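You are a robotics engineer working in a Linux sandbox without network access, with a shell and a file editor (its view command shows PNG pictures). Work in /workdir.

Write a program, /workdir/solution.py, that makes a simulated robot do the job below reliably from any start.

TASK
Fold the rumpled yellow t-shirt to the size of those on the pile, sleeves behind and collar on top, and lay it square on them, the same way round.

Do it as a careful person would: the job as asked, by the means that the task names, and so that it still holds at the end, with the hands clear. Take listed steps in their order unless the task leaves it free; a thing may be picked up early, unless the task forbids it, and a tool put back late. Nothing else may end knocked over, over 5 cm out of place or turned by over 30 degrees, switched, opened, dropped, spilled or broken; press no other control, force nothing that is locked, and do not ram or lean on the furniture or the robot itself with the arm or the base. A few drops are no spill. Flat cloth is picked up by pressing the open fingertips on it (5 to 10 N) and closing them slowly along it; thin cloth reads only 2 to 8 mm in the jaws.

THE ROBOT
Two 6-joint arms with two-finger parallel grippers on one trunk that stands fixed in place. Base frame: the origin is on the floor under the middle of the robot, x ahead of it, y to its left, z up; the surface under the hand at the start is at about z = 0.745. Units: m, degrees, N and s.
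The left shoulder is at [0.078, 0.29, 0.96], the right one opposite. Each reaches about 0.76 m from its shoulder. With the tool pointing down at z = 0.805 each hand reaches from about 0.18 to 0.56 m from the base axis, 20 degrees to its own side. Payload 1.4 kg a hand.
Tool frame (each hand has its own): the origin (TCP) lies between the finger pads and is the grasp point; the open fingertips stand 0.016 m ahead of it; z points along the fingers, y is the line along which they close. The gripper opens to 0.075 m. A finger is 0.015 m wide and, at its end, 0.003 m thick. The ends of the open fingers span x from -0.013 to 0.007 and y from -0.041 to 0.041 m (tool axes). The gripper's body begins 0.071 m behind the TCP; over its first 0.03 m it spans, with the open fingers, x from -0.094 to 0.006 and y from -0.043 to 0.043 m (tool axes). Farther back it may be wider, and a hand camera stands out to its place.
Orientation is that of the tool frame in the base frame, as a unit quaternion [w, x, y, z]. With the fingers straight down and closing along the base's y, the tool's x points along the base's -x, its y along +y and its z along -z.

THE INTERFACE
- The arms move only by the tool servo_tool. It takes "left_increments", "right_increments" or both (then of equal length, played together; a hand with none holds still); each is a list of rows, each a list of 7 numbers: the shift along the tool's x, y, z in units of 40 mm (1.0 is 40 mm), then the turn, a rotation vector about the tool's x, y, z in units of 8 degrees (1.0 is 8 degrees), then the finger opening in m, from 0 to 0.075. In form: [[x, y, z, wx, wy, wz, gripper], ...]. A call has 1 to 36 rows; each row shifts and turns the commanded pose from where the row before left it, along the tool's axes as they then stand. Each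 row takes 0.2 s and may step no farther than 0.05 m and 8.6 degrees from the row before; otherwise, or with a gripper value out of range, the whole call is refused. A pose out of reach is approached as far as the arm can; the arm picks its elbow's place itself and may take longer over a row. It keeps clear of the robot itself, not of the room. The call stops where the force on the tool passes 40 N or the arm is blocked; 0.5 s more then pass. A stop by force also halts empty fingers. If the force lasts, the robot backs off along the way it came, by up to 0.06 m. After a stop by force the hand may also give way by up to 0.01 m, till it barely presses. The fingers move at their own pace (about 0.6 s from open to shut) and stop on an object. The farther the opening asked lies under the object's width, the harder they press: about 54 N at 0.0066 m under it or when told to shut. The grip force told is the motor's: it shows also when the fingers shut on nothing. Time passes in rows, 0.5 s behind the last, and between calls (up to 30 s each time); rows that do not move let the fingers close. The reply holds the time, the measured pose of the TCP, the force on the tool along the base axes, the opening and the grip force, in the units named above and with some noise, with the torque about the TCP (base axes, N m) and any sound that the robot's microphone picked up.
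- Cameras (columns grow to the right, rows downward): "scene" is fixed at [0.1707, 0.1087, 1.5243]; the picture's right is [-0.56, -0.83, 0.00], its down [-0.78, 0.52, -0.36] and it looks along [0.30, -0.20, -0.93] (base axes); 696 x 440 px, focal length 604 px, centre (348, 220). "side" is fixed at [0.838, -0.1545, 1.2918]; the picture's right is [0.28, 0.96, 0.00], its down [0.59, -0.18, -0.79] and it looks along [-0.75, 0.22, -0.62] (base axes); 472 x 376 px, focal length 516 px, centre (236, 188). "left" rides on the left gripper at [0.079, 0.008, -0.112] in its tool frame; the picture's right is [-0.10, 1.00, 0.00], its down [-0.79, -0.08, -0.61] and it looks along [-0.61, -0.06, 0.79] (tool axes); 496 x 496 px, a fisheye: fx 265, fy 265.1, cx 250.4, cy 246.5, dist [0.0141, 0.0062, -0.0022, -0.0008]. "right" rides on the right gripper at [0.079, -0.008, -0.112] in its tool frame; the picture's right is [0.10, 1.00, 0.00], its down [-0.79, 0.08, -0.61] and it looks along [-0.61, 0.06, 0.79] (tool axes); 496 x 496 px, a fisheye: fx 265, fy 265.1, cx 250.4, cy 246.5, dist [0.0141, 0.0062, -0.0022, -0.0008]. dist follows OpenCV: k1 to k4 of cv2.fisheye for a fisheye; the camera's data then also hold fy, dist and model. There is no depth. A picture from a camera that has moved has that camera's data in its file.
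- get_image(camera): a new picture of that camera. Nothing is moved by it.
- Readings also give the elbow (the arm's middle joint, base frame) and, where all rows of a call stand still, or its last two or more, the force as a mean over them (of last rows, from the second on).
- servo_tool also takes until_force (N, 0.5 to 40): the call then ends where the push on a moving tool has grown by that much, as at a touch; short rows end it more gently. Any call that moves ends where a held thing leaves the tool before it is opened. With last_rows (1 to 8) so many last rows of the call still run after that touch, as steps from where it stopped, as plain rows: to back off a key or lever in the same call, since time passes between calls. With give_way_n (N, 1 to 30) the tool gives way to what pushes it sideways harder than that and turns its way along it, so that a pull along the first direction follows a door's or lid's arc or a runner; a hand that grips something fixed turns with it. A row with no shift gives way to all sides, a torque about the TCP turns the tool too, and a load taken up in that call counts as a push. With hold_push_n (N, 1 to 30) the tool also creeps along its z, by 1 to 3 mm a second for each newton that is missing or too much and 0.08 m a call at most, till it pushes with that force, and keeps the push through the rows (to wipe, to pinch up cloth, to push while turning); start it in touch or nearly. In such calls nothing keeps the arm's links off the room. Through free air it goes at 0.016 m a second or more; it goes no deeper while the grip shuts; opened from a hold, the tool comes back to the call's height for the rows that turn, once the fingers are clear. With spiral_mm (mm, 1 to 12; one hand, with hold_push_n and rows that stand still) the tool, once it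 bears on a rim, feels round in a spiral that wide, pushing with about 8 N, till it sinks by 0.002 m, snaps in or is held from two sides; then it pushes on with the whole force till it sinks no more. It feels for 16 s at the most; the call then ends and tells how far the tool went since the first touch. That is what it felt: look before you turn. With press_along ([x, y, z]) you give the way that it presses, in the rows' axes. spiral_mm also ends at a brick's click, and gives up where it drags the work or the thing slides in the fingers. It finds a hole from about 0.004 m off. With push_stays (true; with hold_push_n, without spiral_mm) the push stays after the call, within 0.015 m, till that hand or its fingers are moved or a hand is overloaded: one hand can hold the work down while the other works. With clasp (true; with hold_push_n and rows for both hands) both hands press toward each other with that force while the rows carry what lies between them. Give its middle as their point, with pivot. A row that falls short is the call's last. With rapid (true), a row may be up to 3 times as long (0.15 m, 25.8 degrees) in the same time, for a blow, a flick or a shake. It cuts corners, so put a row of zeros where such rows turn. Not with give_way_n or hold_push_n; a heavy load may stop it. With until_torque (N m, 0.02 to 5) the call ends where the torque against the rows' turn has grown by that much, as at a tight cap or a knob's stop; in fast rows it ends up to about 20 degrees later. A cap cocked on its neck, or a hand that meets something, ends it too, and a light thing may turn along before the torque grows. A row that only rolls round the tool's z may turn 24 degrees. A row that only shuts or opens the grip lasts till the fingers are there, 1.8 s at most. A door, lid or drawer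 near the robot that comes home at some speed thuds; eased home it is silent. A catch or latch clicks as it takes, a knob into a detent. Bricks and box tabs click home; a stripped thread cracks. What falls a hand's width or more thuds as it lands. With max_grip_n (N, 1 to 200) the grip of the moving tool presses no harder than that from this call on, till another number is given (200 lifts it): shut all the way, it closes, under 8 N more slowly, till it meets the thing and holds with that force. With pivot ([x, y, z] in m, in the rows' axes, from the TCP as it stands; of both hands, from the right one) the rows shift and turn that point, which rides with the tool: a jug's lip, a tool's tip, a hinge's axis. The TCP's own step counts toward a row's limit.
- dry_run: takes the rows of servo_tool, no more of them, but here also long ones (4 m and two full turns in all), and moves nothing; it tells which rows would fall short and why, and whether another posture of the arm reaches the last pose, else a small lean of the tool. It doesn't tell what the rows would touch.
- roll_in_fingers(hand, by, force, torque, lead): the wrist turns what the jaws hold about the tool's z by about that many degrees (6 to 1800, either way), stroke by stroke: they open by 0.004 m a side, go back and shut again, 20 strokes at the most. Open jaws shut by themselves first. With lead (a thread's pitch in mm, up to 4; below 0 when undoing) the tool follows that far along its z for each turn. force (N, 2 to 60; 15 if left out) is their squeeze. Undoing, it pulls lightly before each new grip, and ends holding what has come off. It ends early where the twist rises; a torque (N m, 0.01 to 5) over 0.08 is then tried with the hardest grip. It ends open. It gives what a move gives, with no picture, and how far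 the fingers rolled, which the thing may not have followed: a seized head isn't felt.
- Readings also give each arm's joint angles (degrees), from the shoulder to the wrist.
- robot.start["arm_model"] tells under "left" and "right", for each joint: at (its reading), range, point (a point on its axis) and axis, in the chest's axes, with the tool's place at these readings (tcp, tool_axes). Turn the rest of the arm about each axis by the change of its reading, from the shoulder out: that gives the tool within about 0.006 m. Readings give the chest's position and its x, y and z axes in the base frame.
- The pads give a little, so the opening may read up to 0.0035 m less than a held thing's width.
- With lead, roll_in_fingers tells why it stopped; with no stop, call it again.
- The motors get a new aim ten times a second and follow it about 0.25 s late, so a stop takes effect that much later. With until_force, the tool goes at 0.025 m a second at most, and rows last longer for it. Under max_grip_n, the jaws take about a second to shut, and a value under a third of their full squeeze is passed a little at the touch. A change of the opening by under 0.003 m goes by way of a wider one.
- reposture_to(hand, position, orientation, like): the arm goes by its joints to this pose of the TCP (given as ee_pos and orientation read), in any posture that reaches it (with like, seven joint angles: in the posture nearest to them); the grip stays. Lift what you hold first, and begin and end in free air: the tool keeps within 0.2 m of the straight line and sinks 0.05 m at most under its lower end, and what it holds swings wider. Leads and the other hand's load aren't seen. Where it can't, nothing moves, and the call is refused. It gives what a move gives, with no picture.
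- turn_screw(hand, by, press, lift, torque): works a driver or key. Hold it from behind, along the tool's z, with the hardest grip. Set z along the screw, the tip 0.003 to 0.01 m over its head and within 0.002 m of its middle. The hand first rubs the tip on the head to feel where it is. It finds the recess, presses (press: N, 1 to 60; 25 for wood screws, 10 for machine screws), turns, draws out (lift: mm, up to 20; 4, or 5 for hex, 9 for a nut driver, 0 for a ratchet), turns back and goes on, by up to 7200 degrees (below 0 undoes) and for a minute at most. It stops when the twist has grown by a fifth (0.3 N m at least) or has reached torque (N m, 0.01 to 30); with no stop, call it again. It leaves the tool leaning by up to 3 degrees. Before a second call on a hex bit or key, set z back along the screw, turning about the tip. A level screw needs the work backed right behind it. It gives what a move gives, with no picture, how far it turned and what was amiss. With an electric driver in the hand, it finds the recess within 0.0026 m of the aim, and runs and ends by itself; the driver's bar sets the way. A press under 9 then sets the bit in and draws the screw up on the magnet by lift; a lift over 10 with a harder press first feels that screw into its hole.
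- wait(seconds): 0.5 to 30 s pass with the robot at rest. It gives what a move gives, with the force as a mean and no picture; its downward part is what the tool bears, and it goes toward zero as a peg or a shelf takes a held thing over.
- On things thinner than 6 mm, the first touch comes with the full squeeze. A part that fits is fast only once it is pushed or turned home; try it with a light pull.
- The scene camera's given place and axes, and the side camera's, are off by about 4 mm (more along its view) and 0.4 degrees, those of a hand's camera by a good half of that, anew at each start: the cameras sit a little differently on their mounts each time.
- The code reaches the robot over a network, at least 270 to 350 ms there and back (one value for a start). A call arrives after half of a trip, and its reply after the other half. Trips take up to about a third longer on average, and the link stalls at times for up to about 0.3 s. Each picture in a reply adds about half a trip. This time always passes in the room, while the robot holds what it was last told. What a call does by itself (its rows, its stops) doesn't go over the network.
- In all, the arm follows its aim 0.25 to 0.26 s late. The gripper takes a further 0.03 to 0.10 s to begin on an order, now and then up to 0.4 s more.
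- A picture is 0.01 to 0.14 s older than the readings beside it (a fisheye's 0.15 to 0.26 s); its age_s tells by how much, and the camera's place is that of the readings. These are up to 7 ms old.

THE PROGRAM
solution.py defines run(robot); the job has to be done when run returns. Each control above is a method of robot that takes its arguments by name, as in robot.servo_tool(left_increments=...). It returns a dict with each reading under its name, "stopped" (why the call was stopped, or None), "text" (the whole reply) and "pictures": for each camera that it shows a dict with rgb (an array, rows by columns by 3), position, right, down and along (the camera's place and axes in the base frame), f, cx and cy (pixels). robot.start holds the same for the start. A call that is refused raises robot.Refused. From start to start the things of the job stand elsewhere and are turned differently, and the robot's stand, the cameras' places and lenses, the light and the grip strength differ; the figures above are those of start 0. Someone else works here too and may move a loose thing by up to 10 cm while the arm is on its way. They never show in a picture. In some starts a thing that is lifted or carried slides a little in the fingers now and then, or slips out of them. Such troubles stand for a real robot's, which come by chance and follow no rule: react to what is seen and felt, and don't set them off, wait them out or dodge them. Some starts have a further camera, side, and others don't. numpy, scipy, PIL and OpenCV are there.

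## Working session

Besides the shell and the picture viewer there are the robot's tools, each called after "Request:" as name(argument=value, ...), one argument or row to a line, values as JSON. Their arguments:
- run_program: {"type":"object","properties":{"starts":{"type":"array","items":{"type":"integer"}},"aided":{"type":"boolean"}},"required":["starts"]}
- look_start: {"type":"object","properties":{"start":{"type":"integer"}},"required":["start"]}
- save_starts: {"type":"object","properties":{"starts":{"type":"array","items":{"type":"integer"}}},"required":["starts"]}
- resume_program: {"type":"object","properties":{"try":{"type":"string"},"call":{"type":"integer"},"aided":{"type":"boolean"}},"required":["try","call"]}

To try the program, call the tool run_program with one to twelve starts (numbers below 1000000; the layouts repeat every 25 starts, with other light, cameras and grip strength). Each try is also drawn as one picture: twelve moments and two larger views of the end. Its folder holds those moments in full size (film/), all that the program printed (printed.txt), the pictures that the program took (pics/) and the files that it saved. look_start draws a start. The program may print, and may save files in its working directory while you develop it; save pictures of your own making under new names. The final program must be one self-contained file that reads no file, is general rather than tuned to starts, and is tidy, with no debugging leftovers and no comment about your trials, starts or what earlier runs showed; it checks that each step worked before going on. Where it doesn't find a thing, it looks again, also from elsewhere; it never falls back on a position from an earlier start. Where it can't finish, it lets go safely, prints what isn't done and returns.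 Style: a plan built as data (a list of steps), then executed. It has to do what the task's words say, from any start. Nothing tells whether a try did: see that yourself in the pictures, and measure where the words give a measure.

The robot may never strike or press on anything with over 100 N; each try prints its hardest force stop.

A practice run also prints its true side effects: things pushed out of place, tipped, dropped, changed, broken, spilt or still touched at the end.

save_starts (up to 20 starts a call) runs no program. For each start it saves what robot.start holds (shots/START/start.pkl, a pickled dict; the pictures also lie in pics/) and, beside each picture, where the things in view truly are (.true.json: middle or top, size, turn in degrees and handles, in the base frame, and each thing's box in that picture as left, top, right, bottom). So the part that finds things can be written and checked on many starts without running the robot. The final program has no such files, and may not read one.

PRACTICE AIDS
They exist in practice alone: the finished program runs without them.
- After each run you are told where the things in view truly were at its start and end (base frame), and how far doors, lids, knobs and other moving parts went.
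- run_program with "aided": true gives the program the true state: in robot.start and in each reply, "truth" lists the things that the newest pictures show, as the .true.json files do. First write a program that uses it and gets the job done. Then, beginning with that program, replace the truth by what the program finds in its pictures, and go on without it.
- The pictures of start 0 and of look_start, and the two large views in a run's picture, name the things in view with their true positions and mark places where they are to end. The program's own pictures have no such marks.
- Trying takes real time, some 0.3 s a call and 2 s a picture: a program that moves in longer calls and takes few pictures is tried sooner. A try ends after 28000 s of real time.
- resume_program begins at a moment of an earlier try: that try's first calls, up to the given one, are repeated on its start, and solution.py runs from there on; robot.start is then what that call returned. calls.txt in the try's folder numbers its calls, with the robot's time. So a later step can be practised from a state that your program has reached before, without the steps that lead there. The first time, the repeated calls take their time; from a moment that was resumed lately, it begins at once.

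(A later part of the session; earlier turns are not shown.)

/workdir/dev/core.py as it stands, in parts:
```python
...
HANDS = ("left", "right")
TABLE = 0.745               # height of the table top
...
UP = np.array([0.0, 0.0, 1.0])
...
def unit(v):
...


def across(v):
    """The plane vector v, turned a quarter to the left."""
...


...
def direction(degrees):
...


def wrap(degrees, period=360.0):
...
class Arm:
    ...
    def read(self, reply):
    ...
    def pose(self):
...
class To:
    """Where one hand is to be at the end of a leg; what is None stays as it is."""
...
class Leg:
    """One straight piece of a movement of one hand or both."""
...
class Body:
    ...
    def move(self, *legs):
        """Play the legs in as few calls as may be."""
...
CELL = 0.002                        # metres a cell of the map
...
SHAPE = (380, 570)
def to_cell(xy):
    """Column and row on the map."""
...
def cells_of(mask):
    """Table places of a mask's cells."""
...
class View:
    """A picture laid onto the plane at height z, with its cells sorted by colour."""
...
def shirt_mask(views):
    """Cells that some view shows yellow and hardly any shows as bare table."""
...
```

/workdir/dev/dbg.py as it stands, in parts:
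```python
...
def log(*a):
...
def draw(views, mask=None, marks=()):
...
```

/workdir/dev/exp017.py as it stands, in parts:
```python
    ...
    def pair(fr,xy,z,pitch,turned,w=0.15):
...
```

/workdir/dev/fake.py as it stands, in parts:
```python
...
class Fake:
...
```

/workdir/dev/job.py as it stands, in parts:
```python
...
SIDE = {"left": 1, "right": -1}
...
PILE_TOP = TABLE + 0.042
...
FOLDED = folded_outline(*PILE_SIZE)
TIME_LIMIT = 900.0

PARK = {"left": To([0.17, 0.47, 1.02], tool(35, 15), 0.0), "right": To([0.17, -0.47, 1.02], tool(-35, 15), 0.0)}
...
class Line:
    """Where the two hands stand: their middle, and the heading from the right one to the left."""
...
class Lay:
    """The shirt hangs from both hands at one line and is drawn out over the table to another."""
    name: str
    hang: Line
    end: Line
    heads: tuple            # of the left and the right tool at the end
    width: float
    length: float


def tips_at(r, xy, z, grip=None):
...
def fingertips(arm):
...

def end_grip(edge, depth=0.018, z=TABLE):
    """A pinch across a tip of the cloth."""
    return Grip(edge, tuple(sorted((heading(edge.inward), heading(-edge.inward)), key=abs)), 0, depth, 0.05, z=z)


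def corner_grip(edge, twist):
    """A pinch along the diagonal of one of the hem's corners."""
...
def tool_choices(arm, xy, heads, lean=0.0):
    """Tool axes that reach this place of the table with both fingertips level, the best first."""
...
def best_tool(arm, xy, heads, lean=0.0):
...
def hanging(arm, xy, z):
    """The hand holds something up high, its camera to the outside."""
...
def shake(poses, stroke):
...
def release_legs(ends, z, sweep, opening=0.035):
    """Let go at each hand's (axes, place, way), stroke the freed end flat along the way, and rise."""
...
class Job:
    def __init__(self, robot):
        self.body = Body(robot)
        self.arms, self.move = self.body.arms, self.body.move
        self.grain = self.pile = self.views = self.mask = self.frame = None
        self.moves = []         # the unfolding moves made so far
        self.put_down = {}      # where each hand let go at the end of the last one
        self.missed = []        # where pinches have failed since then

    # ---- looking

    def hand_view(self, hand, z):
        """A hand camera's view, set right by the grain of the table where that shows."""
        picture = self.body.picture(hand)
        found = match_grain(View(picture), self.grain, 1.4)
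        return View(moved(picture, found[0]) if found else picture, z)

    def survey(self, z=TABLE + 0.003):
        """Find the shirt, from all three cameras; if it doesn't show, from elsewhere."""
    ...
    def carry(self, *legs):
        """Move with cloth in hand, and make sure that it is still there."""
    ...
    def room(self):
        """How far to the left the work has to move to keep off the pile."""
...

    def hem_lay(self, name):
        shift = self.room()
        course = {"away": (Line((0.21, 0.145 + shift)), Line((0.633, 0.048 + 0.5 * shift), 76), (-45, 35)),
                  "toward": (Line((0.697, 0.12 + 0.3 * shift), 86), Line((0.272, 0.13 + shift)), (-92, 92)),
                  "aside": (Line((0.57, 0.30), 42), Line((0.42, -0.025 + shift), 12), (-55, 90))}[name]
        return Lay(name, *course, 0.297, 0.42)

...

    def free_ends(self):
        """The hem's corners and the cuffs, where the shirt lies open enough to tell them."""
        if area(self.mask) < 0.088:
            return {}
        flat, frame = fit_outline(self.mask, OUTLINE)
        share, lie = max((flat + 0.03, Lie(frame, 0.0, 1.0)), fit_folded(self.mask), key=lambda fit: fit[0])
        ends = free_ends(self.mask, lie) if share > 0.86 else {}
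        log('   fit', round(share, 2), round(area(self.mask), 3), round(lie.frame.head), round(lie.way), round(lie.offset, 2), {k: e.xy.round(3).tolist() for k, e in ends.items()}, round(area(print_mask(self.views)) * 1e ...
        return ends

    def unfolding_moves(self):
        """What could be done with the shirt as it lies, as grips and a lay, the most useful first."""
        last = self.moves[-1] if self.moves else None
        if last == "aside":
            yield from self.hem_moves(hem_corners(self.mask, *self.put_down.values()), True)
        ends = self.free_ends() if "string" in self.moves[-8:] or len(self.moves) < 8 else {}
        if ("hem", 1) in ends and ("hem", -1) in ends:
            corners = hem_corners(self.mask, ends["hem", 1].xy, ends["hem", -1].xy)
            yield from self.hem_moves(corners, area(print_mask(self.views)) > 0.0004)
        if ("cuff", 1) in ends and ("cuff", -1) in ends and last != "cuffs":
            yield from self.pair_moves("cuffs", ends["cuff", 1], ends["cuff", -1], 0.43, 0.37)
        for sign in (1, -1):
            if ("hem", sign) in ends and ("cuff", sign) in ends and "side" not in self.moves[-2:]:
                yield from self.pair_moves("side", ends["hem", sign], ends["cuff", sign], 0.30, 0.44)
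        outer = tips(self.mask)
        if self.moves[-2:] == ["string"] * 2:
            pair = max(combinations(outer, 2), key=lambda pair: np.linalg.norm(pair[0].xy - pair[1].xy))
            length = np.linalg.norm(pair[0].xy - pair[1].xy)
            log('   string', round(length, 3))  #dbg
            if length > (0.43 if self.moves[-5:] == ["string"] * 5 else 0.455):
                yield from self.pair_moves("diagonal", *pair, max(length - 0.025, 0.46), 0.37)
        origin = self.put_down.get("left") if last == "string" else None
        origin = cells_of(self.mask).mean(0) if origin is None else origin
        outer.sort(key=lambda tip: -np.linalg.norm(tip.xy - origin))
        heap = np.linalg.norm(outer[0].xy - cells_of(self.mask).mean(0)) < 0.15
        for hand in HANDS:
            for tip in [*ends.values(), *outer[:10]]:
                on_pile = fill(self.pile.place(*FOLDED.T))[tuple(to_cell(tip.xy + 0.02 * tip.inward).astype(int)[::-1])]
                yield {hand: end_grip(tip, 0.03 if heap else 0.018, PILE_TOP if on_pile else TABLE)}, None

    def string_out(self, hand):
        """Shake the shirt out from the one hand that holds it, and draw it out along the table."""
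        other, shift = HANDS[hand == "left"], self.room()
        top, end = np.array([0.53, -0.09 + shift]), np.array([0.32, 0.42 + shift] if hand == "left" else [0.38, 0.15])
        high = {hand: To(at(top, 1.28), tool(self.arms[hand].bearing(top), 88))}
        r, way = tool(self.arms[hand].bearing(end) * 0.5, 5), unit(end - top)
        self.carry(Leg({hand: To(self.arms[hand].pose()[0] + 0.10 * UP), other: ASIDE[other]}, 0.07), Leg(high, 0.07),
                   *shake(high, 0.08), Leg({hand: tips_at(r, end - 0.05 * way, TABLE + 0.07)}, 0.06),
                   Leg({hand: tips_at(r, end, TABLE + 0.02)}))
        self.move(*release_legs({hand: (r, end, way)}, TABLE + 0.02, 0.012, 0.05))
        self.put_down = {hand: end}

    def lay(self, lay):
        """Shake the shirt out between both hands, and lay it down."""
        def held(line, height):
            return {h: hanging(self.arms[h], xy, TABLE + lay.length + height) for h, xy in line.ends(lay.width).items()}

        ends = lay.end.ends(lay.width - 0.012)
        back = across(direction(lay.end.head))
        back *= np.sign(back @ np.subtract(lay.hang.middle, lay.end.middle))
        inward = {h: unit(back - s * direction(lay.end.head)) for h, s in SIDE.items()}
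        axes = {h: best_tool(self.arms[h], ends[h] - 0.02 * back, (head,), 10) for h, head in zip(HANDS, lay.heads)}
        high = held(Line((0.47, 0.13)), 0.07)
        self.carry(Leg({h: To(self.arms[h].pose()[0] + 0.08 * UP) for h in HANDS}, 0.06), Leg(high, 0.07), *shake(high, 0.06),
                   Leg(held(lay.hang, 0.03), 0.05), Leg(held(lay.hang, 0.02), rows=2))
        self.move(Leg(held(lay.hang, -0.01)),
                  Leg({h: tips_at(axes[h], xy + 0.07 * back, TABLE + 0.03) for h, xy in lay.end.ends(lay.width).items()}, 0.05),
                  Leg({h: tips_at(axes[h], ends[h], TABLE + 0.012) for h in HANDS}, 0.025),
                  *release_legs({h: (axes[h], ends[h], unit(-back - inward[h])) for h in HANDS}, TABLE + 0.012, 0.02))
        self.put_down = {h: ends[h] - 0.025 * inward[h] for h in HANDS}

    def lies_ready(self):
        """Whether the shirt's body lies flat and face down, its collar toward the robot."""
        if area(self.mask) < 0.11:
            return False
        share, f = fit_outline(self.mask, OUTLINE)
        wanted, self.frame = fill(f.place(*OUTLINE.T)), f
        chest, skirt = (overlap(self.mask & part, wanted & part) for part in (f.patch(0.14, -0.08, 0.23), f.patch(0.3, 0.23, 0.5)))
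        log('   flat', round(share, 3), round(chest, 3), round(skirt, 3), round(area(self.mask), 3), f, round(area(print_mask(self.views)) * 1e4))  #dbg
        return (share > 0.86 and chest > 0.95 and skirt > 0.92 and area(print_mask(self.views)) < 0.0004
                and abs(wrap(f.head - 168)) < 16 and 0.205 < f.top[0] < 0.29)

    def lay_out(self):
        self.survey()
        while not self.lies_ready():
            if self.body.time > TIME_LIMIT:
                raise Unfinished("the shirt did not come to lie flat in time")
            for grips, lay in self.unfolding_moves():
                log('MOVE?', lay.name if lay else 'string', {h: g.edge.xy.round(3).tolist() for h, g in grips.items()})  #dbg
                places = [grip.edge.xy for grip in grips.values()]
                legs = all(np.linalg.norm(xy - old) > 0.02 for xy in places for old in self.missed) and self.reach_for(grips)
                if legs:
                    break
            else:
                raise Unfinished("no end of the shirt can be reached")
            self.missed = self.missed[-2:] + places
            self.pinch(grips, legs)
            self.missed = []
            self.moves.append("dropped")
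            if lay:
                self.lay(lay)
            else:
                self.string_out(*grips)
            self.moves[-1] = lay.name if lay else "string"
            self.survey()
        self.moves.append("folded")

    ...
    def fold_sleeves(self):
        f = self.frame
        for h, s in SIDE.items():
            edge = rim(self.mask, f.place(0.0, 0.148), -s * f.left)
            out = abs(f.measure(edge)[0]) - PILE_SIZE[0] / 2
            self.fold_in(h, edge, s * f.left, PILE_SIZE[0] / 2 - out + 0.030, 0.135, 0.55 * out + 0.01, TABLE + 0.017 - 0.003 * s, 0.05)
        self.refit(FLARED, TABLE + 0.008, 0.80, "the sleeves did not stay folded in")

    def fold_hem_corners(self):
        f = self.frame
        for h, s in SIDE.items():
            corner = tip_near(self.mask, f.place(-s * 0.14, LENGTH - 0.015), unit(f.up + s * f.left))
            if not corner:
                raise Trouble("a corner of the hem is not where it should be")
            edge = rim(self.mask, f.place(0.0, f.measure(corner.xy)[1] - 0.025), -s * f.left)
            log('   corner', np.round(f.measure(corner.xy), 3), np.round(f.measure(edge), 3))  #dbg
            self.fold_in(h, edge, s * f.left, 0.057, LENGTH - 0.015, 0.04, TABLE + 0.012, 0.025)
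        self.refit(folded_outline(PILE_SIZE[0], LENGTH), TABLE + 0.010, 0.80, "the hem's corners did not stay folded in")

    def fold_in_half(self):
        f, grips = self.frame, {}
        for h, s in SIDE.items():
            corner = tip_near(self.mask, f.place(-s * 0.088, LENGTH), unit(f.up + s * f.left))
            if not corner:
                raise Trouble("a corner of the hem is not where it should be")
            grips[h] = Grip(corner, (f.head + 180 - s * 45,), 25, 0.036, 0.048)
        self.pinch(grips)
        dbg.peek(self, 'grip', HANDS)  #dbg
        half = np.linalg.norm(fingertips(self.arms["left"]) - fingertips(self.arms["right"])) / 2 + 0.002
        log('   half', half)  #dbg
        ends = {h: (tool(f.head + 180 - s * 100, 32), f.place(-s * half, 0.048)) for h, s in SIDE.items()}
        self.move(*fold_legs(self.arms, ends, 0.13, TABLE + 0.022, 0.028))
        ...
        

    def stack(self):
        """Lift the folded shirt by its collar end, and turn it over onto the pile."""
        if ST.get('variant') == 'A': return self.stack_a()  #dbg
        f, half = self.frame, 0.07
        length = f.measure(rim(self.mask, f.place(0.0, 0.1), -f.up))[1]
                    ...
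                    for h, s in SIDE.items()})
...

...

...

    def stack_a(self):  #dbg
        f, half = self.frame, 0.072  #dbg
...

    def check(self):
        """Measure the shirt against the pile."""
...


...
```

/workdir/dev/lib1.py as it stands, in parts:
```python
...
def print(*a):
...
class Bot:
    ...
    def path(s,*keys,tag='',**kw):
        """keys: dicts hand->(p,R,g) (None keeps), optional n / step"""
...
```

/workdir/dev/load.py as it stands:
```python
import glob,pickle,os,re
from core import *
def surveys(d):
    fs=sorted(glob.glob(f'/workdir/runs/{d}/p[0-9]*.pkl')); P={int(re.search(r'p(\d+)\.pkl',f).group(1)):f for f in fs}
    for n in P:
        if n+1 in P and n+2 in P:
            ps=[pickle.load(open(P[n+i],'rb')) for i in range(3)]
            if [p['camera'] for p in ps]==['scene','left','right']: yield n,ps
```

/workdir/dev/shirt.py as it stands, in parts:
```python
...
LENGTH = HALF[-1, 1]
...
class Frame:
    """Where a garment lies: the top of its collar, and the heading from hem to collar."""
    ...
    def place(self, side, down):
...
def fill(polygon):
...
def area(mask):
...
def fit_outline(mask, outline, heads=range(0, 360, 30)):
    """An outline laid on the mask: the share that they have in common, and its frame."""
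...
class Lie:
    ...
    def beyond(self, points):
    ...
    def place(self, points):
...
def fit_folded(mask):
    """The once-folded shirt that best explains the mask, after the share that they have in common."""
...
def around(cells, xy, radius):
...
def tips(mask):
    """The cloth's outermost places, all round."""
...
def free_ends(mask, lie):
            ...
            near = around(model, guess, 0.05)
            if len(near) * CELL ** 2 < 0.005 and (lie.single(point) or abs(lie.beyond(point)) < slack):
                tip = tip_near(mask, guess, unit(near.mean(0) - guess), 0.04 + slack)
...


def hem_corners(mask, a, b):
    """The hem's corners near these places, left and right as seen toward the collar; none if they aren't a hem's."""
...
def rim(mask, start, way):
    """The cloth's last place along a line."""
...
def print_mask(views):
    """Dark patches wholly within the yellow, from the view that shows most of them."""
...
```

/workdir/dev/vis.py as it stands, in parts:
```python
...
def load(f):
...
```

View /workdir/pics/v.jpg

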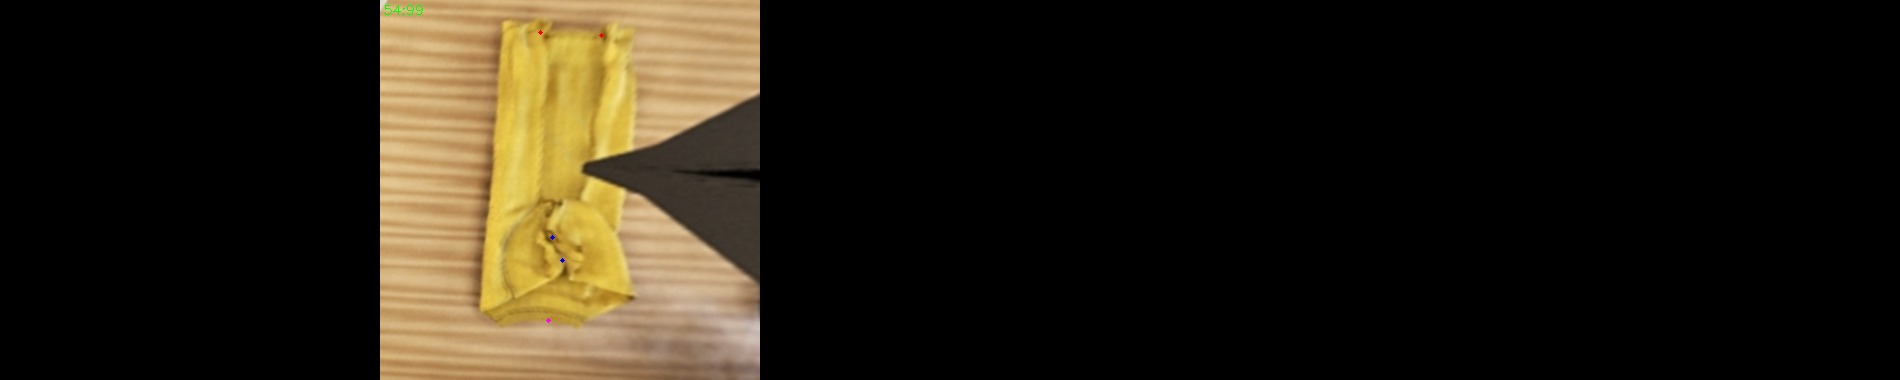

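```bash
cd /workdir/dev; python3 - <<'EOF'
s=open('job.py').read()
s=s.replace("edge = rim(self.mask, f.place(0.0, 0.148), -s * f.left)","edge = rim(self.mask, f.place(0.0, 0.132), -s * f.left)")
s=s.replace("0.057, LENGTH - 0.015, 0.04, TABLE + 0.012, 0.025)","0.056, LENGTH - 0.019, 0.04, TABLE + 0.012, 0.03)")
open('job.py','w').write(s)
EOF
cat > bank.py <<'EOF'
"""bank.py runs...: collect every survey (mask, picture, truth, moves so far) in bank.pkl"""
import sys,glob,pickle,os,re
from job import *
import dbg
from load import surveys
B=pickle.load(open('bank.pkl','rb')) if os.path.exists('bank.pkl') else {}
for r in sys.argv[1:]:
  for d in sorted(glob.glob(f'/workdir/runs/{r}_*')):
    name=os.path.basename(d); L=open(d+'/log.txt').read().split('\n')
    moves={}; mv=[]; cur=None
    for l in L:
        m=re.match(r'MOVE\? (\w+)',l)
        if m: cur=m.group(1)
        if l.startswith('TROUBLE'): cur='dropped'
        if l.startswith('STEP fold') : cur='fold'
        m=re.match(r'#(\d+) pic scene',l)
        if m:
            if cur: mv.append(cur); cur=None
            moves[int(m.group(1))]=list(mv)
    for n,ps in surveys(name):
        if (name,n) in B or n not in moves: continue
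        views=[View(p['picture'],TABLE+0.003) for p in ps]; mask=shirt_mask(views); ST['truth']=ps[2]['truth']
        if not mask.any(): continue
        B[name,n]=dict(mask=np.packbits(mask),im=cv2.imencode('.jpg',dbg.draw(views,mask))[1],truth=ps[2]['truth'],moves=moves[n],print=area(print_mask(views)))
pickle.dump(B,open('bank.pkl','wb')); print(len(B))
EOF
cat > bk.py <<'EOF'
import pickle
from job import *
B=pickle.load(open('/workdir/dev/bank.pkl','rb'))
for b in B.values(): b['mask']=np.unpackbits(b['mask'])[:SHAPE[0]*SHAPE[1]].reshape(SHAPE)>0
def pic(k,marks=(),text=''):
    im=cv2.imdecode(B[k]['im'],1).copy()
    for xy,col,lab in marks:
        c=tuple(int(v) for v in to_cell(xy)); cv2.circle(im,c,7,col,1)
        if lab: cv2.putText(im,lab,(c[0]+7,c[1]-5),0,0.4,col,1)
    im=im[50:350,60:410].copy(); lab=f"{k[0].replace('_start',':')}:{k[1]} {'-'.join(m[:2] for m in B[k]['moves'][-4:])} {text}"
    cv2.putText(im,lab,(3,14),0,0.45,(0,0,0),3); cv2.putText(im,lab,(3,14),0,0.45,(0,255,0),1)
    return im
def sheet(ims,cols=6,sc=0.9):
    ims=[cv2.resize(i,None,fx=sc,fy=sc,interpolation=cv2.INTER_AREA) for i in ims]; ims+=[np.zeros_like(ims[0])]*(-len(ims)%cols)
    cv2.imwrite('/workdir/pics/v.jpg',np.vstack([np.hstack(ims[i:i+cols]) for i in range(0,len(ims),cols)])[...,::-1],[1,90])
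EOF
time python3 bank.py 019 022; python3 - <<'EOF'
from bk import *
ks=[k for k,b in B.items() if b['moves'] and b['moves'][-1] in('diagonal','cuffs','side')]
print(len(ks)); sheet([pic(k,text=f"{area(B[k]['mask']):.3f}") for k in ks])
EOF
```

```text
164
27
real	0m33.688s
user	0m30.629s
sys	0m3.208s
```

View /workdir/pics/v.jpg

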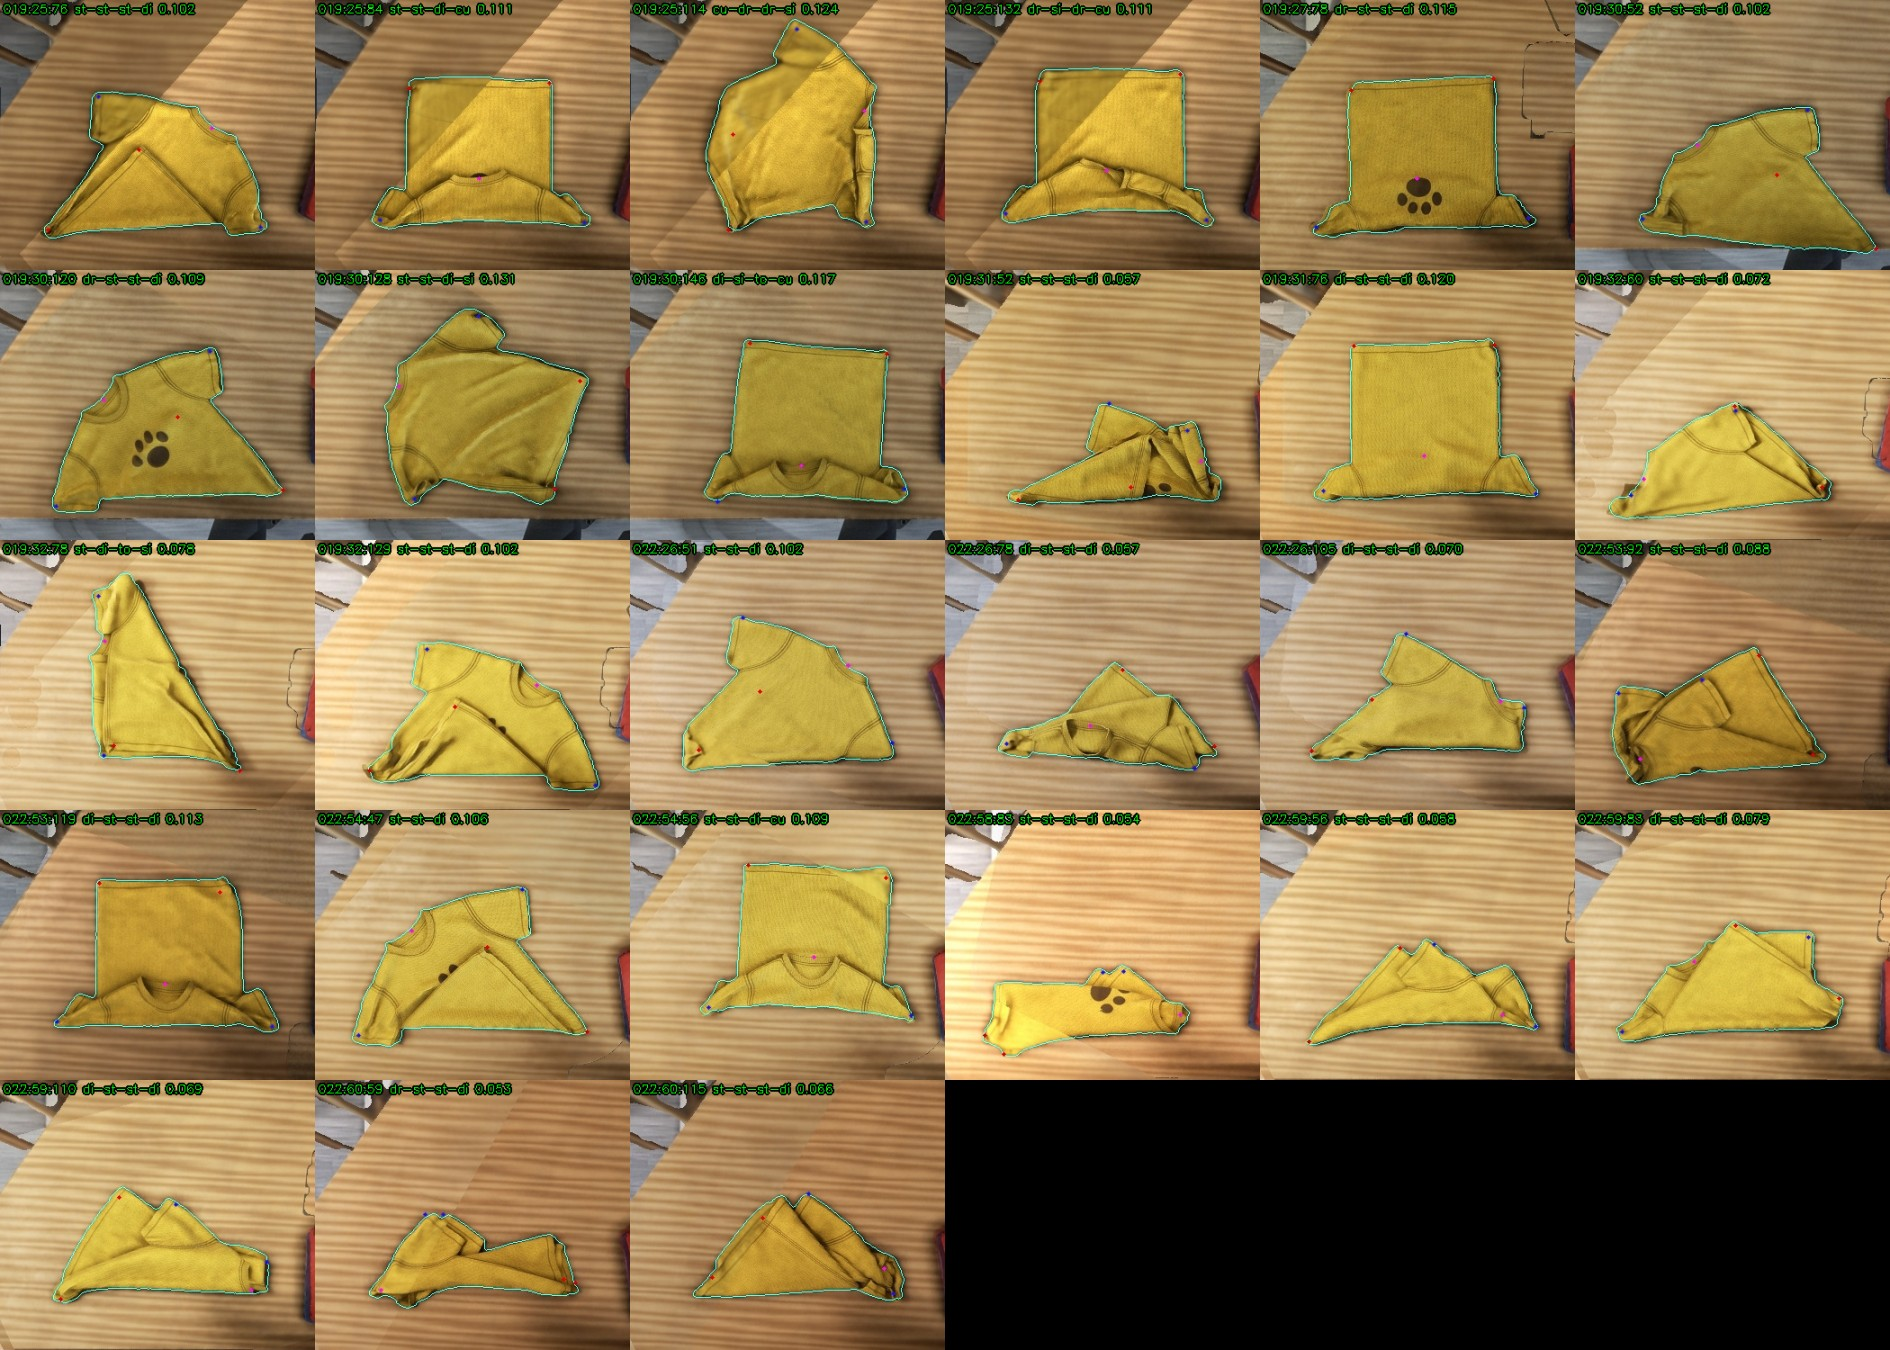

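```bash
cd /workdir/dev; python3 - <<'EOF'
from bk import *
ks=[k for k,b in B.items() if b['moves'] and b['moves'][-1] in('toward','away','aside')]
ks+=[k for k,b in B.items() if len(b['moves'])==0]
ks+=[k for k,b in B.items() if b['moves']==['string']]
print(len(ks)); sheet([pic(k,text=f"{area(B[k]['mask']):.3f}") for k in ks],7,0.76)
EOF
```

```text
33
```

View /workdir/pics/v.jpg

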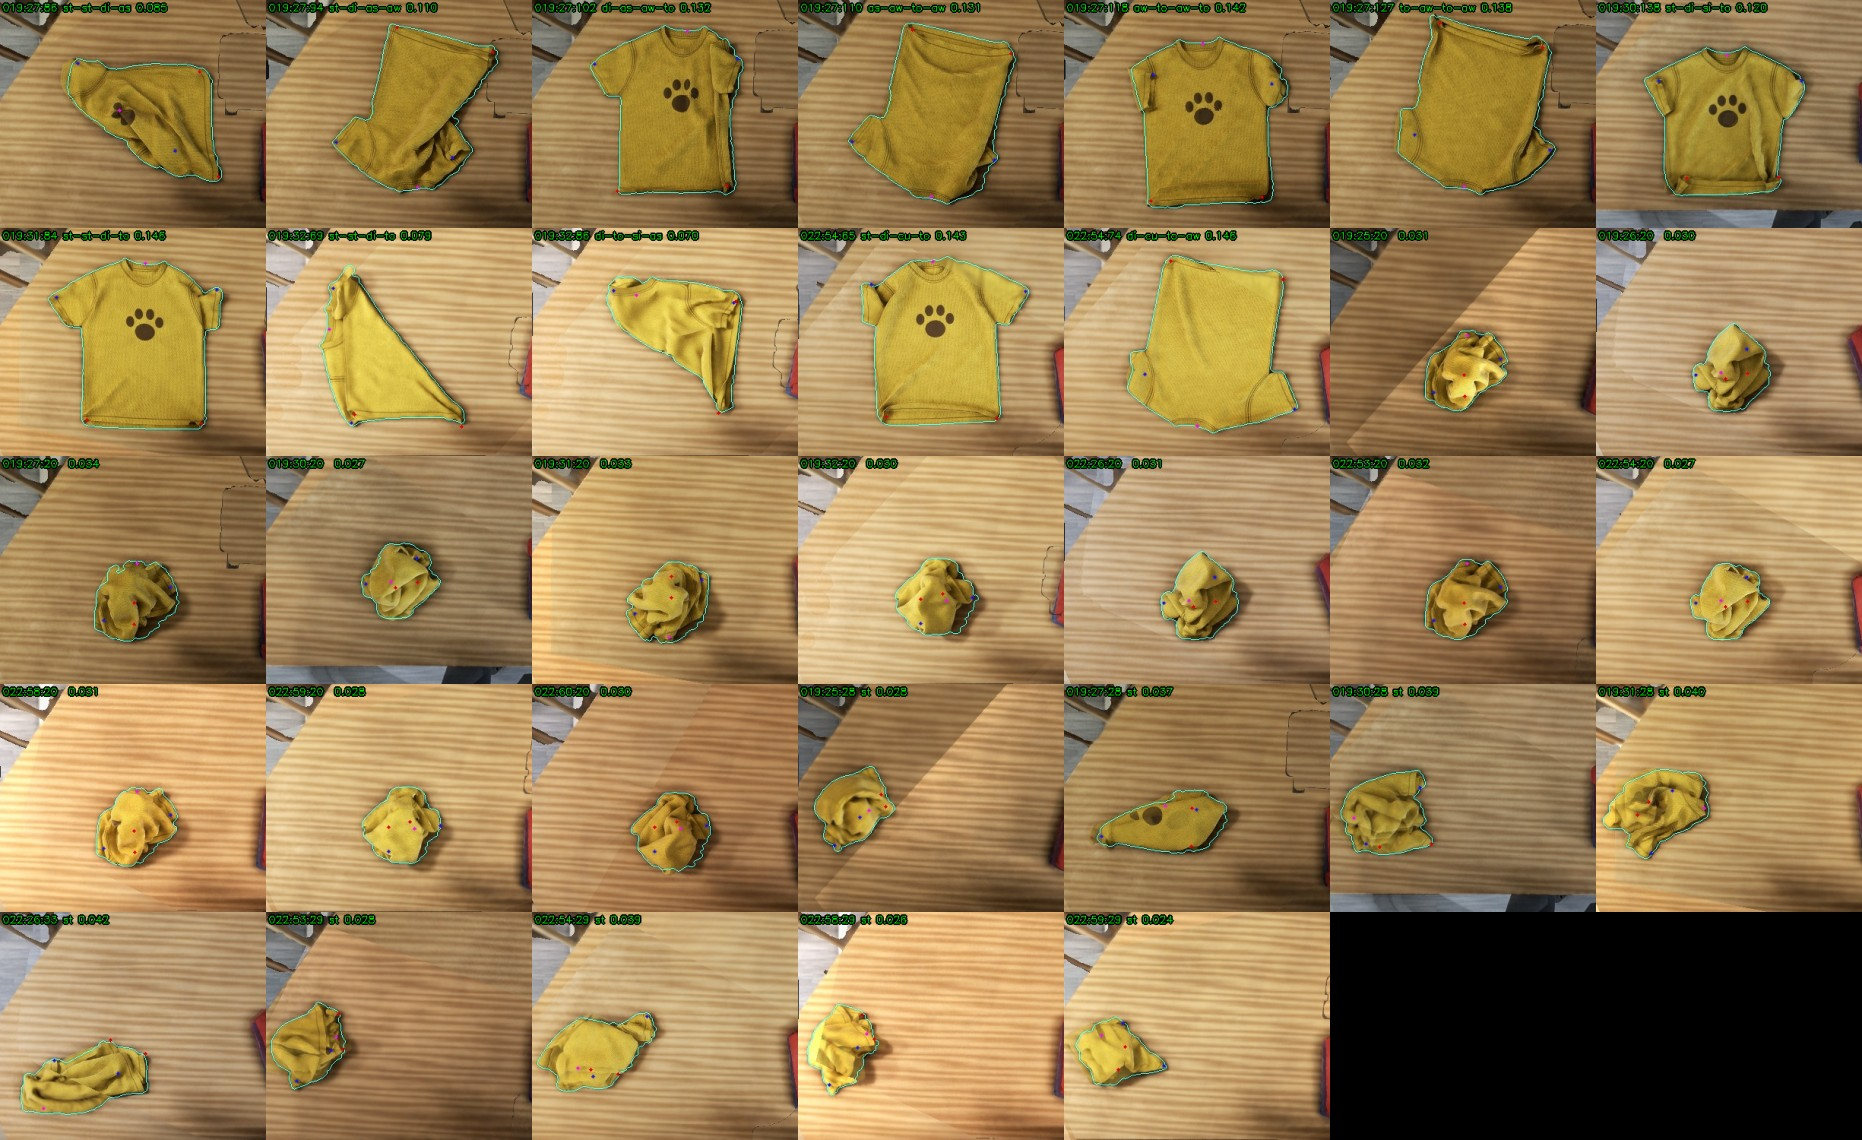

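```bash
cd /workdir/dev; cat > t14.py <<'EOF'
from bk import *
import os
F=pickle.load(open('fits.pkl','rb')) if os.path.exists('fits.pkl') else {}
for k,b in B.items():
    if area(b['mask'])<0.07: continue
    if k not in F:
        flat,frame=fit_outline(b['mask'],OUTLINE)
        F[k]=max((flat+0.03,Lie(frame,0.0,1.0)),fit_folded(b['mask']),key=lambda f:f[0])
    share,lie=F[k]; T=np.array(b['truth']['own_corners'])[:,:2]
    e=free_ends(b['mask'],lie)
    s=' '.join(f"{n}{sg:+d}:{np.linalg.norm(T[:2] if 0 else (T[:2] if n=='hem' else T[2:])-x.xy,axis=1).min()*100:.0f}" for (n,sg),x in e.items())
    cb=[round(float(lie.beyond(np.array([sg*0.229,0.133]))),2) for sg in (1,-1)]
    print(k,b['moves'][-1][:3],f"a{area(b['mask']):.3f} fit{share:.2f} off{lie.offset:.2f} print{b['print']*1e4:.0f}",cb,s)
pickle.dump(F,open('fits.pkl','wb'))
EOF
time python3 t14.py
```

```text
('019_start25', 76) dia a0.102 fit0.94 off0.07 print0 [-0.27, 0.02] hem+1:1 cuff+1:1 cuff-1:1
('019_start25', 84) cuf a0.111 fit0.96 off0.08 print0 [-0.02, -0.01] hem+1:0 hem-1:2 cuff+1:1 cuff-1:2
('019_start25', 96) dro a0.144 fit1.01 off1.00 print0 [-0.77, -1.23] hem+1:1 hem-1:1 cuff+1:1 cuff-1:1
('019_start25', 106) dro a0.144 fit1.01 off1.00 print0 [-0.77, -1.23] hem+1:1 hem-1:1 cuff+1:2 cuff-1:1
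('019_start25', 114) sid a0.124 fit0.90 off0.17 print0 [-0.18, -0.29] hem-1:1 cuff+1:2 cuff-1:1
('019_start25', 124) dro a0.124 fit0.90 off0.17 print0 [-0.08, -0.37] hem-1:1 cuff+1:2 cuff-1:1
('019_start25', 132) cuf a0.111 fit0.93 off0.09 print0 [-0.01, -0.03] hem+1:0 hem-1:2 cuff+1:1 cuff-1:1
('019_start27', 78) dia a0.115 fit0.95 off0.10 print26 [-0.03, -0.04] hem+1:0 hem-1:1 cuff+1:1 cuff-1:1
('019_start27', 86) asi a0.085 fit0.89 off0.00 print15 [0.2, -0.12] hem+1:1 hem-1:1 cuff-1:3
('019_start27', 94) awa a0.110 fit0.89 off0.08 print4 [0.16, -0.29] hem+1:2 hem-1:2 cuff-1:1
('019_start27', 102) tow a0.132 fit0.95 off0.13 print23 [-0.36, 0.1] hem+1:1 hem-1:2 cuff+1:2
('019_start27', 110) awa a0.131 fit0.95 off0.13 print0 [0.1, -0.35] hem+1:3 hem-1:2 cuff-1:1
('019_start27', 118) tow a0.142 fit0.96 off1.00 print25 [-0.77, -1.23] hem+1:1 hem-1:2 cuff+1:10 cuff-1:4
('019_start27', 127) awa a0.138 fit0.96 off1.00 print1 [-0.77, -1.23] hem+1:1 hem-1:3 cuff+1:1 cuff-1:7
('019_start30', 52) dia a0.102 fit0.97 off0.07 print0 [0.04, -0.28] hem-1:1 cuff-1:2
('019_start30', 62) dro a0.102 fit0.97 off0.07 print0 [0.04, -0.28] hem-1:1 cuff-1:2
('019_start30', 72) dro a0.102 fit0.96 off0.06 print0 [0.05, -0.28] hem-1:1 cuff-1:2
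('019_start30', 82) dro a0.101 fit0.97 off0.07 print0 [0.04, -0.28] hem-1:1 cuff-1:2
('019_start30', 92) dro a0.101 fit0.97 off0.07 print0 [0.04, -0.28] hem-1:1 cuff-1:2
('019_start30', 120) dia a0.109 fit0.94 off0.09 print23 [0.01, -0.29] hem-1:0 cuff+1:1 cuff-1:2
('019_start30', 128) sid a0.131 fit0.93 off1.00 print0 [-0.77, -1.23] hem+1:3 hem-1:2 cuff+1:1 cuff-1:2
('019_start30', 138) tow a0.120 fit0.90 off0.18 print25 [-0.26, -0.23] hem+1:6 cuff+1:4 cuff-1:3
('019_start30', 146) cuf a0.117 fit0.94 off0.11 print0 [-0.02, -0.06] hem+1:1 hem-1:1 cuff+1:1 cuff-1:5
('019_start31', 76) dia a0.120 fit0.96 off0.10 print0 [-0.03, -0.04] hem+1:1 hem-1:0 cuff+1:1 cuff-1:2
('019_start31', 84) tow a0.146 fit0.95 off1.00 print26 [-0.77, -1.23] hem+1:1 hem-1:1 cuff+1:2 cuff-1:9
('019_start31', 94) dro a0.146 fit0.95 off1.00 print26 [-0.77, -1.23] hem+1:1 hem-1:0 cuff+1:2 cuff-1:9
('019_start31', 104) dro a0.146 fit0.95 off1.00 print25 [-0.77, -1.23] hem+1:1 hem-1:0 cuff+1:2 cuff-1:9
('019_start31', 114) dro a0.146 fit0.95 off1.00 print26 [-0.77, -1.23] hem+1:1 hem-1:0 cuff+1:2 cuff-1:9
('019_start31', 124) dro a0.146 fit0.95 off1.00 print26 [-0.77, -1.23] hem+1:1 hem-1:0 cuff+1:2 cuff-1:9
('019_start32', 60) dia a0.072 fit0.85 off0.01 print0 [0.11, -0.22] hem+1:1 hem-1:2
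('019_start32', 69) tow a0.079 fit0.91 off0.02 print0 [-0.23, 0.11] hem+1:1 cuff+1:1
('019_start32', 78) sid a0.078 fit0.89 off0.01 print0 [-0.22, 0.1] hem+1:1 hem-1:4 cuff+1:6 cuff-1:1
('019_start32', 86) asi a0.070 fit0.83 off0.02 print0 [0.12, -0.24] hem-1:2 cuff+1:13
('019_start32', 129) dia a0.102 fit0.92 off0.07 print0 [-0.26, 0.01] hem+1:0 cuff+1:2 cuff-1:0
('019_start32', 139) dro a0.102 fit0.92 off0.07 print0 [-0.27, 0.02] hem+1:0 cuff+1:2 cuff-1:0
('022_start26', 51) dia a0.102 fit0.94 off0.08 print0 [-0.29, 0.03] hem+1:4 cuff+1:2 cuff-1:3
('022_start26', 105) dia a0.070 fit0.82 off0.02 print0 [-0.24, 0.11] hem+1:1 cuff+1:3
('022_start53', 83) str a0.073 fit0.86 off0.01 print16 [0.22, -0.24] cuff-1:2
('022_start53', 92) dia a0.088 fit0.93 off0.03 print4 [0.2, -0.21] hem+1:3 hem-1:2 cuff-1:2
('022_start53', 119) dia a0.113 fit0.97 off0.09 print0 [-0.03, -0.03] hem+1:3 hem-1:1 cuff+1:1 cuff-1:1
('022_start54', 47) dia a0.106 fit0.93 off0.08 print2 [0.02, -0.27] hem-1:0 cuff+1:2 cuff-1:1
('022_start54', 56) cuf a0.109 fit0.94 off0.08 print0 [-0.01, -0.01] hem+1:2 hem-1:1 cuff+1:1 cuff-1:2
('022_start54', 65) tow a0.143 fit0.95 off1.00 print29 [-0.77, -1.23] hem+1:2 hem-1:0 cuff+1:9 cuff-1:1
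('022_start54', 74) awa a0.146 fit0.97 off1.00 print0 [-0.77, -1.23] hem+1:1 hem-1:1 cuff+1:1 cuff-1:6
('022_start54', 86) fol a0.126 fit0.91 off0.13 print0 [-0.36, 0.05] hem+1:7 cuff+1:1
('022_start54', 98) fol a0.086 fit0.88 off0.02 print0 [0.22, -0.24] hem+1:41 hem-1:39 cuff-1:20
('022_start59', 47) str a0.076 fit0.87 off0.00 print0 [-0.22, 0.13] hem+1:1 hem-1:1 cuff-1:2
('022_start59', 83) dia a0.079 fit0.88 off0.02 print0 [0.03, -0.19] hem+1:1 hem-1:1 cuff+1:1 cuff-1:1
real	0m38.059s
user	0m37.287s
sys	0m0.872s
```

```bash
cd /workdir/dev; cp job.py job_v2.py; python3 - <<'EOF'
s=open('job.py').read()

s=s.replace('''    name: str
    hang: Line
    end: Line
    heads: tuple            # of the left and the right tool at the end
    width: float
    length: float
''','''    hang: Line
    end: Line
    heads: tuple            # of the left and the right tool at the end
''')
s=s.replace("def end_grip(edge, depth=0.018, z=TABLE):","def end_grip(edge, depth=0.016, z=TABLE):")
s=s.replace("TIME_LIMIT = 900.0\n","HEM_SPAN = 0.297            # between two hands that hold the hem's corners\nTIME_LIMIT = 900.0\n")

a=s.index("    def hem_lay(self"); b=s.index("    def free_ends(self")
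s=s[:a]+'''    def course(self, name, width):
        shift = self.room()
        if name == "away":
            return Lay(Line((0.21, 0.145 + shift)), Line((0.633, 0.048 + 0.5 * shift), 76), (-45, 35))
        if name == "aside":
            return Lay(Line((0.57, 0.30), 42), Line((0.42, -0.025 + shift), 12), (-55, 90))
        y = max(0.12, width / 2 - 0.10) + shift
        return Lay(Line((0.69, y - 0.02)), Line((0.29, y)), (-92, 92))

    @staticmethod
    def hem_moves(corners, face_up):
        """Ways to lay the shirt down by its hem: face down and away, or else aside, so as to change hands."""
        if len(corners) == 2:
            for name, (left, right) in (("away", corners[::1 if face_up else -1]), ("aside", corners[::-1 if face_up else 1])):
                if left.xy[1] > right.xy[1] - 0.09:
                    twist = 90 if face_up == (name == "aside") else -90
                    yield name, {"left": corner_grip(left, twist), "right": corner_grip(right, -twist)}

    @staticmethod
    def pair_moves(name, a, b):
        """Ways to spread the shirt between two of its ends."""
        for left, right in sorted([(a, b), (b, a)], key=lambda pair: -pair[0].xy[1]):
            if left.xy[1] > right.xy[1] - 0.09 and np.linalg.norm(a.xy - b.xy) > 0.17:
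                yield name, {"left": end_grip(left), "right": end_grip(right)}

'''+s[b:]
s=s.replace("if area(self.mask) < 0.088:","if area(self.mask) < 0.074:")

a=s.index("    def unfolding_moves(self"); b=s.index("    def string_out(self")
s=s[:a]+'''    def known_moves(self, ends):
        """The moves that the ends which could be told apart allow."""
        if ("hem", 1) in ends and ("hem", -1) in ends:
            corners = hem_corners(self.mask, ends["hem", 1].xy, ends["hem", -1].xy)
            yield from self.hem_moves(corners, area(print_mask(self.views)) > 0.0004)
        if ("cuff", 1) in ends and ("cuff", -1) in ends:
            yield from self.pair_moves("cuffs", ends["cuff", 1], ends["cuff", -1])
        for sign in (1, -1):
            if ("hem", sign) in ends and ("cuff", sign) in ends:
                yield from self.pair_moves("side", ends["hem", sign], ends["cuff", sign])

    def blind_moves(self, outer):
        """Two-handed moves by the outline alone: what hung lowest in the last move is mostly a true corner."""
        cells = cells_of(self.mask)
        if len(self.put_down) == 2:
            a, b = self.put_down.values()
            apex = max(outer, key=lambda tip: abs((tip.xy - a) @ across(b - a)))
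            held = [max(outer, key=lambda tip: tip.xy @ way) for way in (a - b, b - a)]
            for end in sorted(held, key=lambda tip: len(around(cells, tip.xy, 0.05))):
                yield from self.pair_moves("apex", apex, end)
        elif self.put_down:
            a, b = max(combinations(outer, 2), key=lambda pair: np.linalg.norm(pair[0].xy - pair[1].xy))
            log('   string', round(np.linalg.norm(a.xy - b.xy), 3))  #dbg
            if np.linalg.norm(a.xy - b.xy) > 0.39:
                yield from self.pair_moves("ends", a, b)

    def unfolding_moves(self):
        """What could be done with the shirt as it lies, by name and grips, the most useful first."""
        last, outer, ends = self.moves[-1], tips(self.mask), {}
        if last == "aside":
            yield from self.hem_moves(hem_corners(self.mask, *self.put_down.values()), True)
        if "string" in self.moves[-10:] or len(self.moves) < 10:
            ends = self.free_ends()
            known = list(self.known_moves(ends))
            yield from (move for move in known if move[0] != last)
            if self.moves[-3:] != ["apex"] * 3:
                yield from self.blind_moves(outer)
            yield from (move for move in known if move[0] == last)
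        middle = cells_of(self.mask).mean(0)
        origin = np.mean(list(self.put_down.values()) or [middle], 0)
        outer.sort(key=lambda tip: -np.linalg.norm(tip.xy - origin))
        heap = np.linalg.norm(outer[0].xy - middle) < 0.11
        for hand in HANDS:
            for tip in [*ends.values(), *outer[:10]]:
                on_pile = fill(self.pile.place(*FOLDED.T))[tuple(to_cell(tip.xy + 0.02 * tip.inward).astype(int)[::-1])]
                yield "string", {hand: end_grip(tip, 0.022 if heap else 0.016, PILE_TOP if on_pile else TABLE)}

'''+s[b:]
s=s.replace("top, end = np.array([0.53, -0.09 + shift])","top, end = np.array([0.52, -0.08 + shift])")

a=s.index("    def lay(self, lay)"); b=s.index("    def lies_ready(self")
s=s[:a]+'''    def span(self):
        return float(np.linalg.norm(fingertips(self.arms["left"]) - fingertips(self.arms["right"])))

    def held(self, line, width, z):
        return {h: hanging(self.arms[h], xy, z) for h, xy in line.ends(width).items()}

    def stretch(self, line, z):
        """Lift the shirt and draw the hands apart till it holds them back; the width that it has between them."""
        legs = [Leg({h: To(self.arms[h].pose()[0] + 0.08 * UP) for h in HANDS}, 0.06)]
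        for width in np.arange(max(self.span() + 0.035, 0.2), 0.60, 0.04):
            self.carry(*legs, Leg(self.held(line, width, z), 0.07))
            legs, short = [], width - self.span()
            log('   stretch', round(width, 3), round(short, 3))  #dbg
            if short > 0.02:
                return min(self.span() - 0.25 * short, 0.50)
        return 0.50

    def lay(self, name):
        """Shake the shirt out between both hands, and lay it down; the name of the move that it has become."""
        middle = Line((0.47, 0.13))
        width = self.stretch(middle, 1.24)
        if name in ("away", "aside") and abs(width - HEM_SPAN) > 0.05:
            name = "ends"
        lay, level = self.course(name, width), TABLE + np.interp(width, [0.35, 0.42], [0.42, 0.37])
        log('   LAY', name, round(width, 3))  #dbg
        ends = lay.end.ends(width - 0.012)
        back = across(direction(lay.end.head))
        back *= np.sign(back @ np.subtract(lay.hang.middle, lay.end.middle))
        inward = {h: unit(back - s * direction(lay.end.head)) for h, s in SIDE.items()}
        axes = {h: best_tool(self.arms[h], ends[h] - 0.02 * back, (head,), 10) for h, head in zip(HANDS, lay.heads)}
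        high = self.held(middle, width, 1.24)
        self.carry(Leg(high), *shake(high, 0.06), Leg(self.held(lay.hang, width, level + 0.03), 0.05),
                   Leg(self.held(lay.hang, width, level + 0.02), rows=2))
        self.move(Leg(self.held(lay.hang, width, level - 0.01)),
                  Leg({h: tips_at(axes[h], xy + 0.07 * back, TABLE + 0.03) for h, xy in lay.end.ends(width).items()}, 0.05),
                  Leg({h: tips_at(axes[h], ends[h], TABLE + 0.012) for h in HANDS}, 0.025),
                  *release_legs({h: (axes[h], ends[h], unit(-back - inward[h])) for h in HANDS}, TABLE + 0.012, 0.02))
        self.put_down = {h: ends[h] - 0.025 * inward[h] for h in HANDS}
        return name

'''+s[b:]
s=s.replace('''            for grips, lay in self.unfolding_moves():
                log('MOVE?', lay.name if lay else 'string', ''','''            for name, grips in self.unfolding_moves():
                log('MOVE?', name, ''')
s=s.replace('''            self.missed = []
            self.moves.append("dropped")
            if lay:
                self.lay(lay)
            else:
                self.string_out(*grips)
            self.moves[-1] = lay.name if lay else "string"
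            self.survey()
        self.moves.append("folded")
''','''            self.missed, self.put_down = [], {}
            self.moves.append("dropped")
            self.moves[-1] = self.string_out(*grips) if name == "string" else self.lay(name)
            self.survey()
        self.moves.append("folded")
        self.put_down = {}
''')
s=s.replace("        self.put_down = {hand: end}\n","        self.put_down = {hand: end}\n        return \"string\"\n")
s=s.replace("self.moves = []         # the unfolding moves made so far","self.moves = [None]     # the unfolding moves made so far")
s=s.replace('''half = np.linalg.norm(fingertips(self.arms["left"]) - fingertips(self.arms["right"])) / 2 + 0.002''','half = self.span() / 2 + 0.002')
s=s.replace("abs(wrap(f.head - 168)) < 16 and 0.205 < f.top[0] < 0.29)","abs(wrap(f.head - 165)) < 14 and 0.195 < f.top[0] < 0.27)")
# drop variant A
a=s.index("    def stack_a(self)"); b=s.index("    def check(self)"); s=s[:a]+s[b:]
s=s.replace("        if ST.get('variant') == 'A': return self.stack_a()  #dbg\n","")
open('job.py','w').write(s)
s=open('shirt.py').read()
s=s.replace("if len(near) * CELL ** 2 < 0.005 and","if len(near) * CELL ** 2 < 0.0062 and")
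open('shirt.py','w').write(s)
EOF
cat > t15.py <<'EOF'
from bk import *
from fake import Fake
import job
ST['verbose']=False
F=pickle.load(open('fits.pkl','rb'))
j=Job(Fake(26)); j.pile=Frame(np.array([0.47,-0.26]),5.0)
ims=[]
def fe():
    if k not in F or area(j.mask)<0.074 or F[k][0]<=0.86: return {}
    return free_ends(j.mask,F[k][1])
j.free_ends=fe
for k,b in B.items():
    if not b['moves'] or b['moves'][-1] in('dropped','fold'): continue
    if b['moves'][-1]=='string' and area(b['mask'])<0.074: continue
    j.mask=b['mask']; j.views=None; job.print_mask=lambda v:np.ones(int(b['print']/CELL**2))
    last=b['moves'][-1]; j.moves=[None,'string',{'diagonal':'ends','toward':'ends'}.get(last,last)]
    j.put_down={'left':np.array([0.32,0.42])} if last=='string' else {'left':np.array([0.29,0.36]),'right':np.array([0.29,-0.1])}
    if last=='aside': j.put_down={'left':np.array([0.56,0.0]),'right':np.array([0.28,-0.05])}
    for name,grips in j.unfolding_moves():
        if all(next(tool_choices(j.arms[h],g.edge.xy+g.depth/2*g.edge.inward,g.heads,g.lean),None) is not None for h,g in grips.items()): break
    ims.append(pic(k,[(g.edge.xy,(0,255,0),h[0]) for h,g in grips.items()],name))
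sheet(ims,7,0.76)
EOF
python3 t15.py
```

```text
(no output)
```

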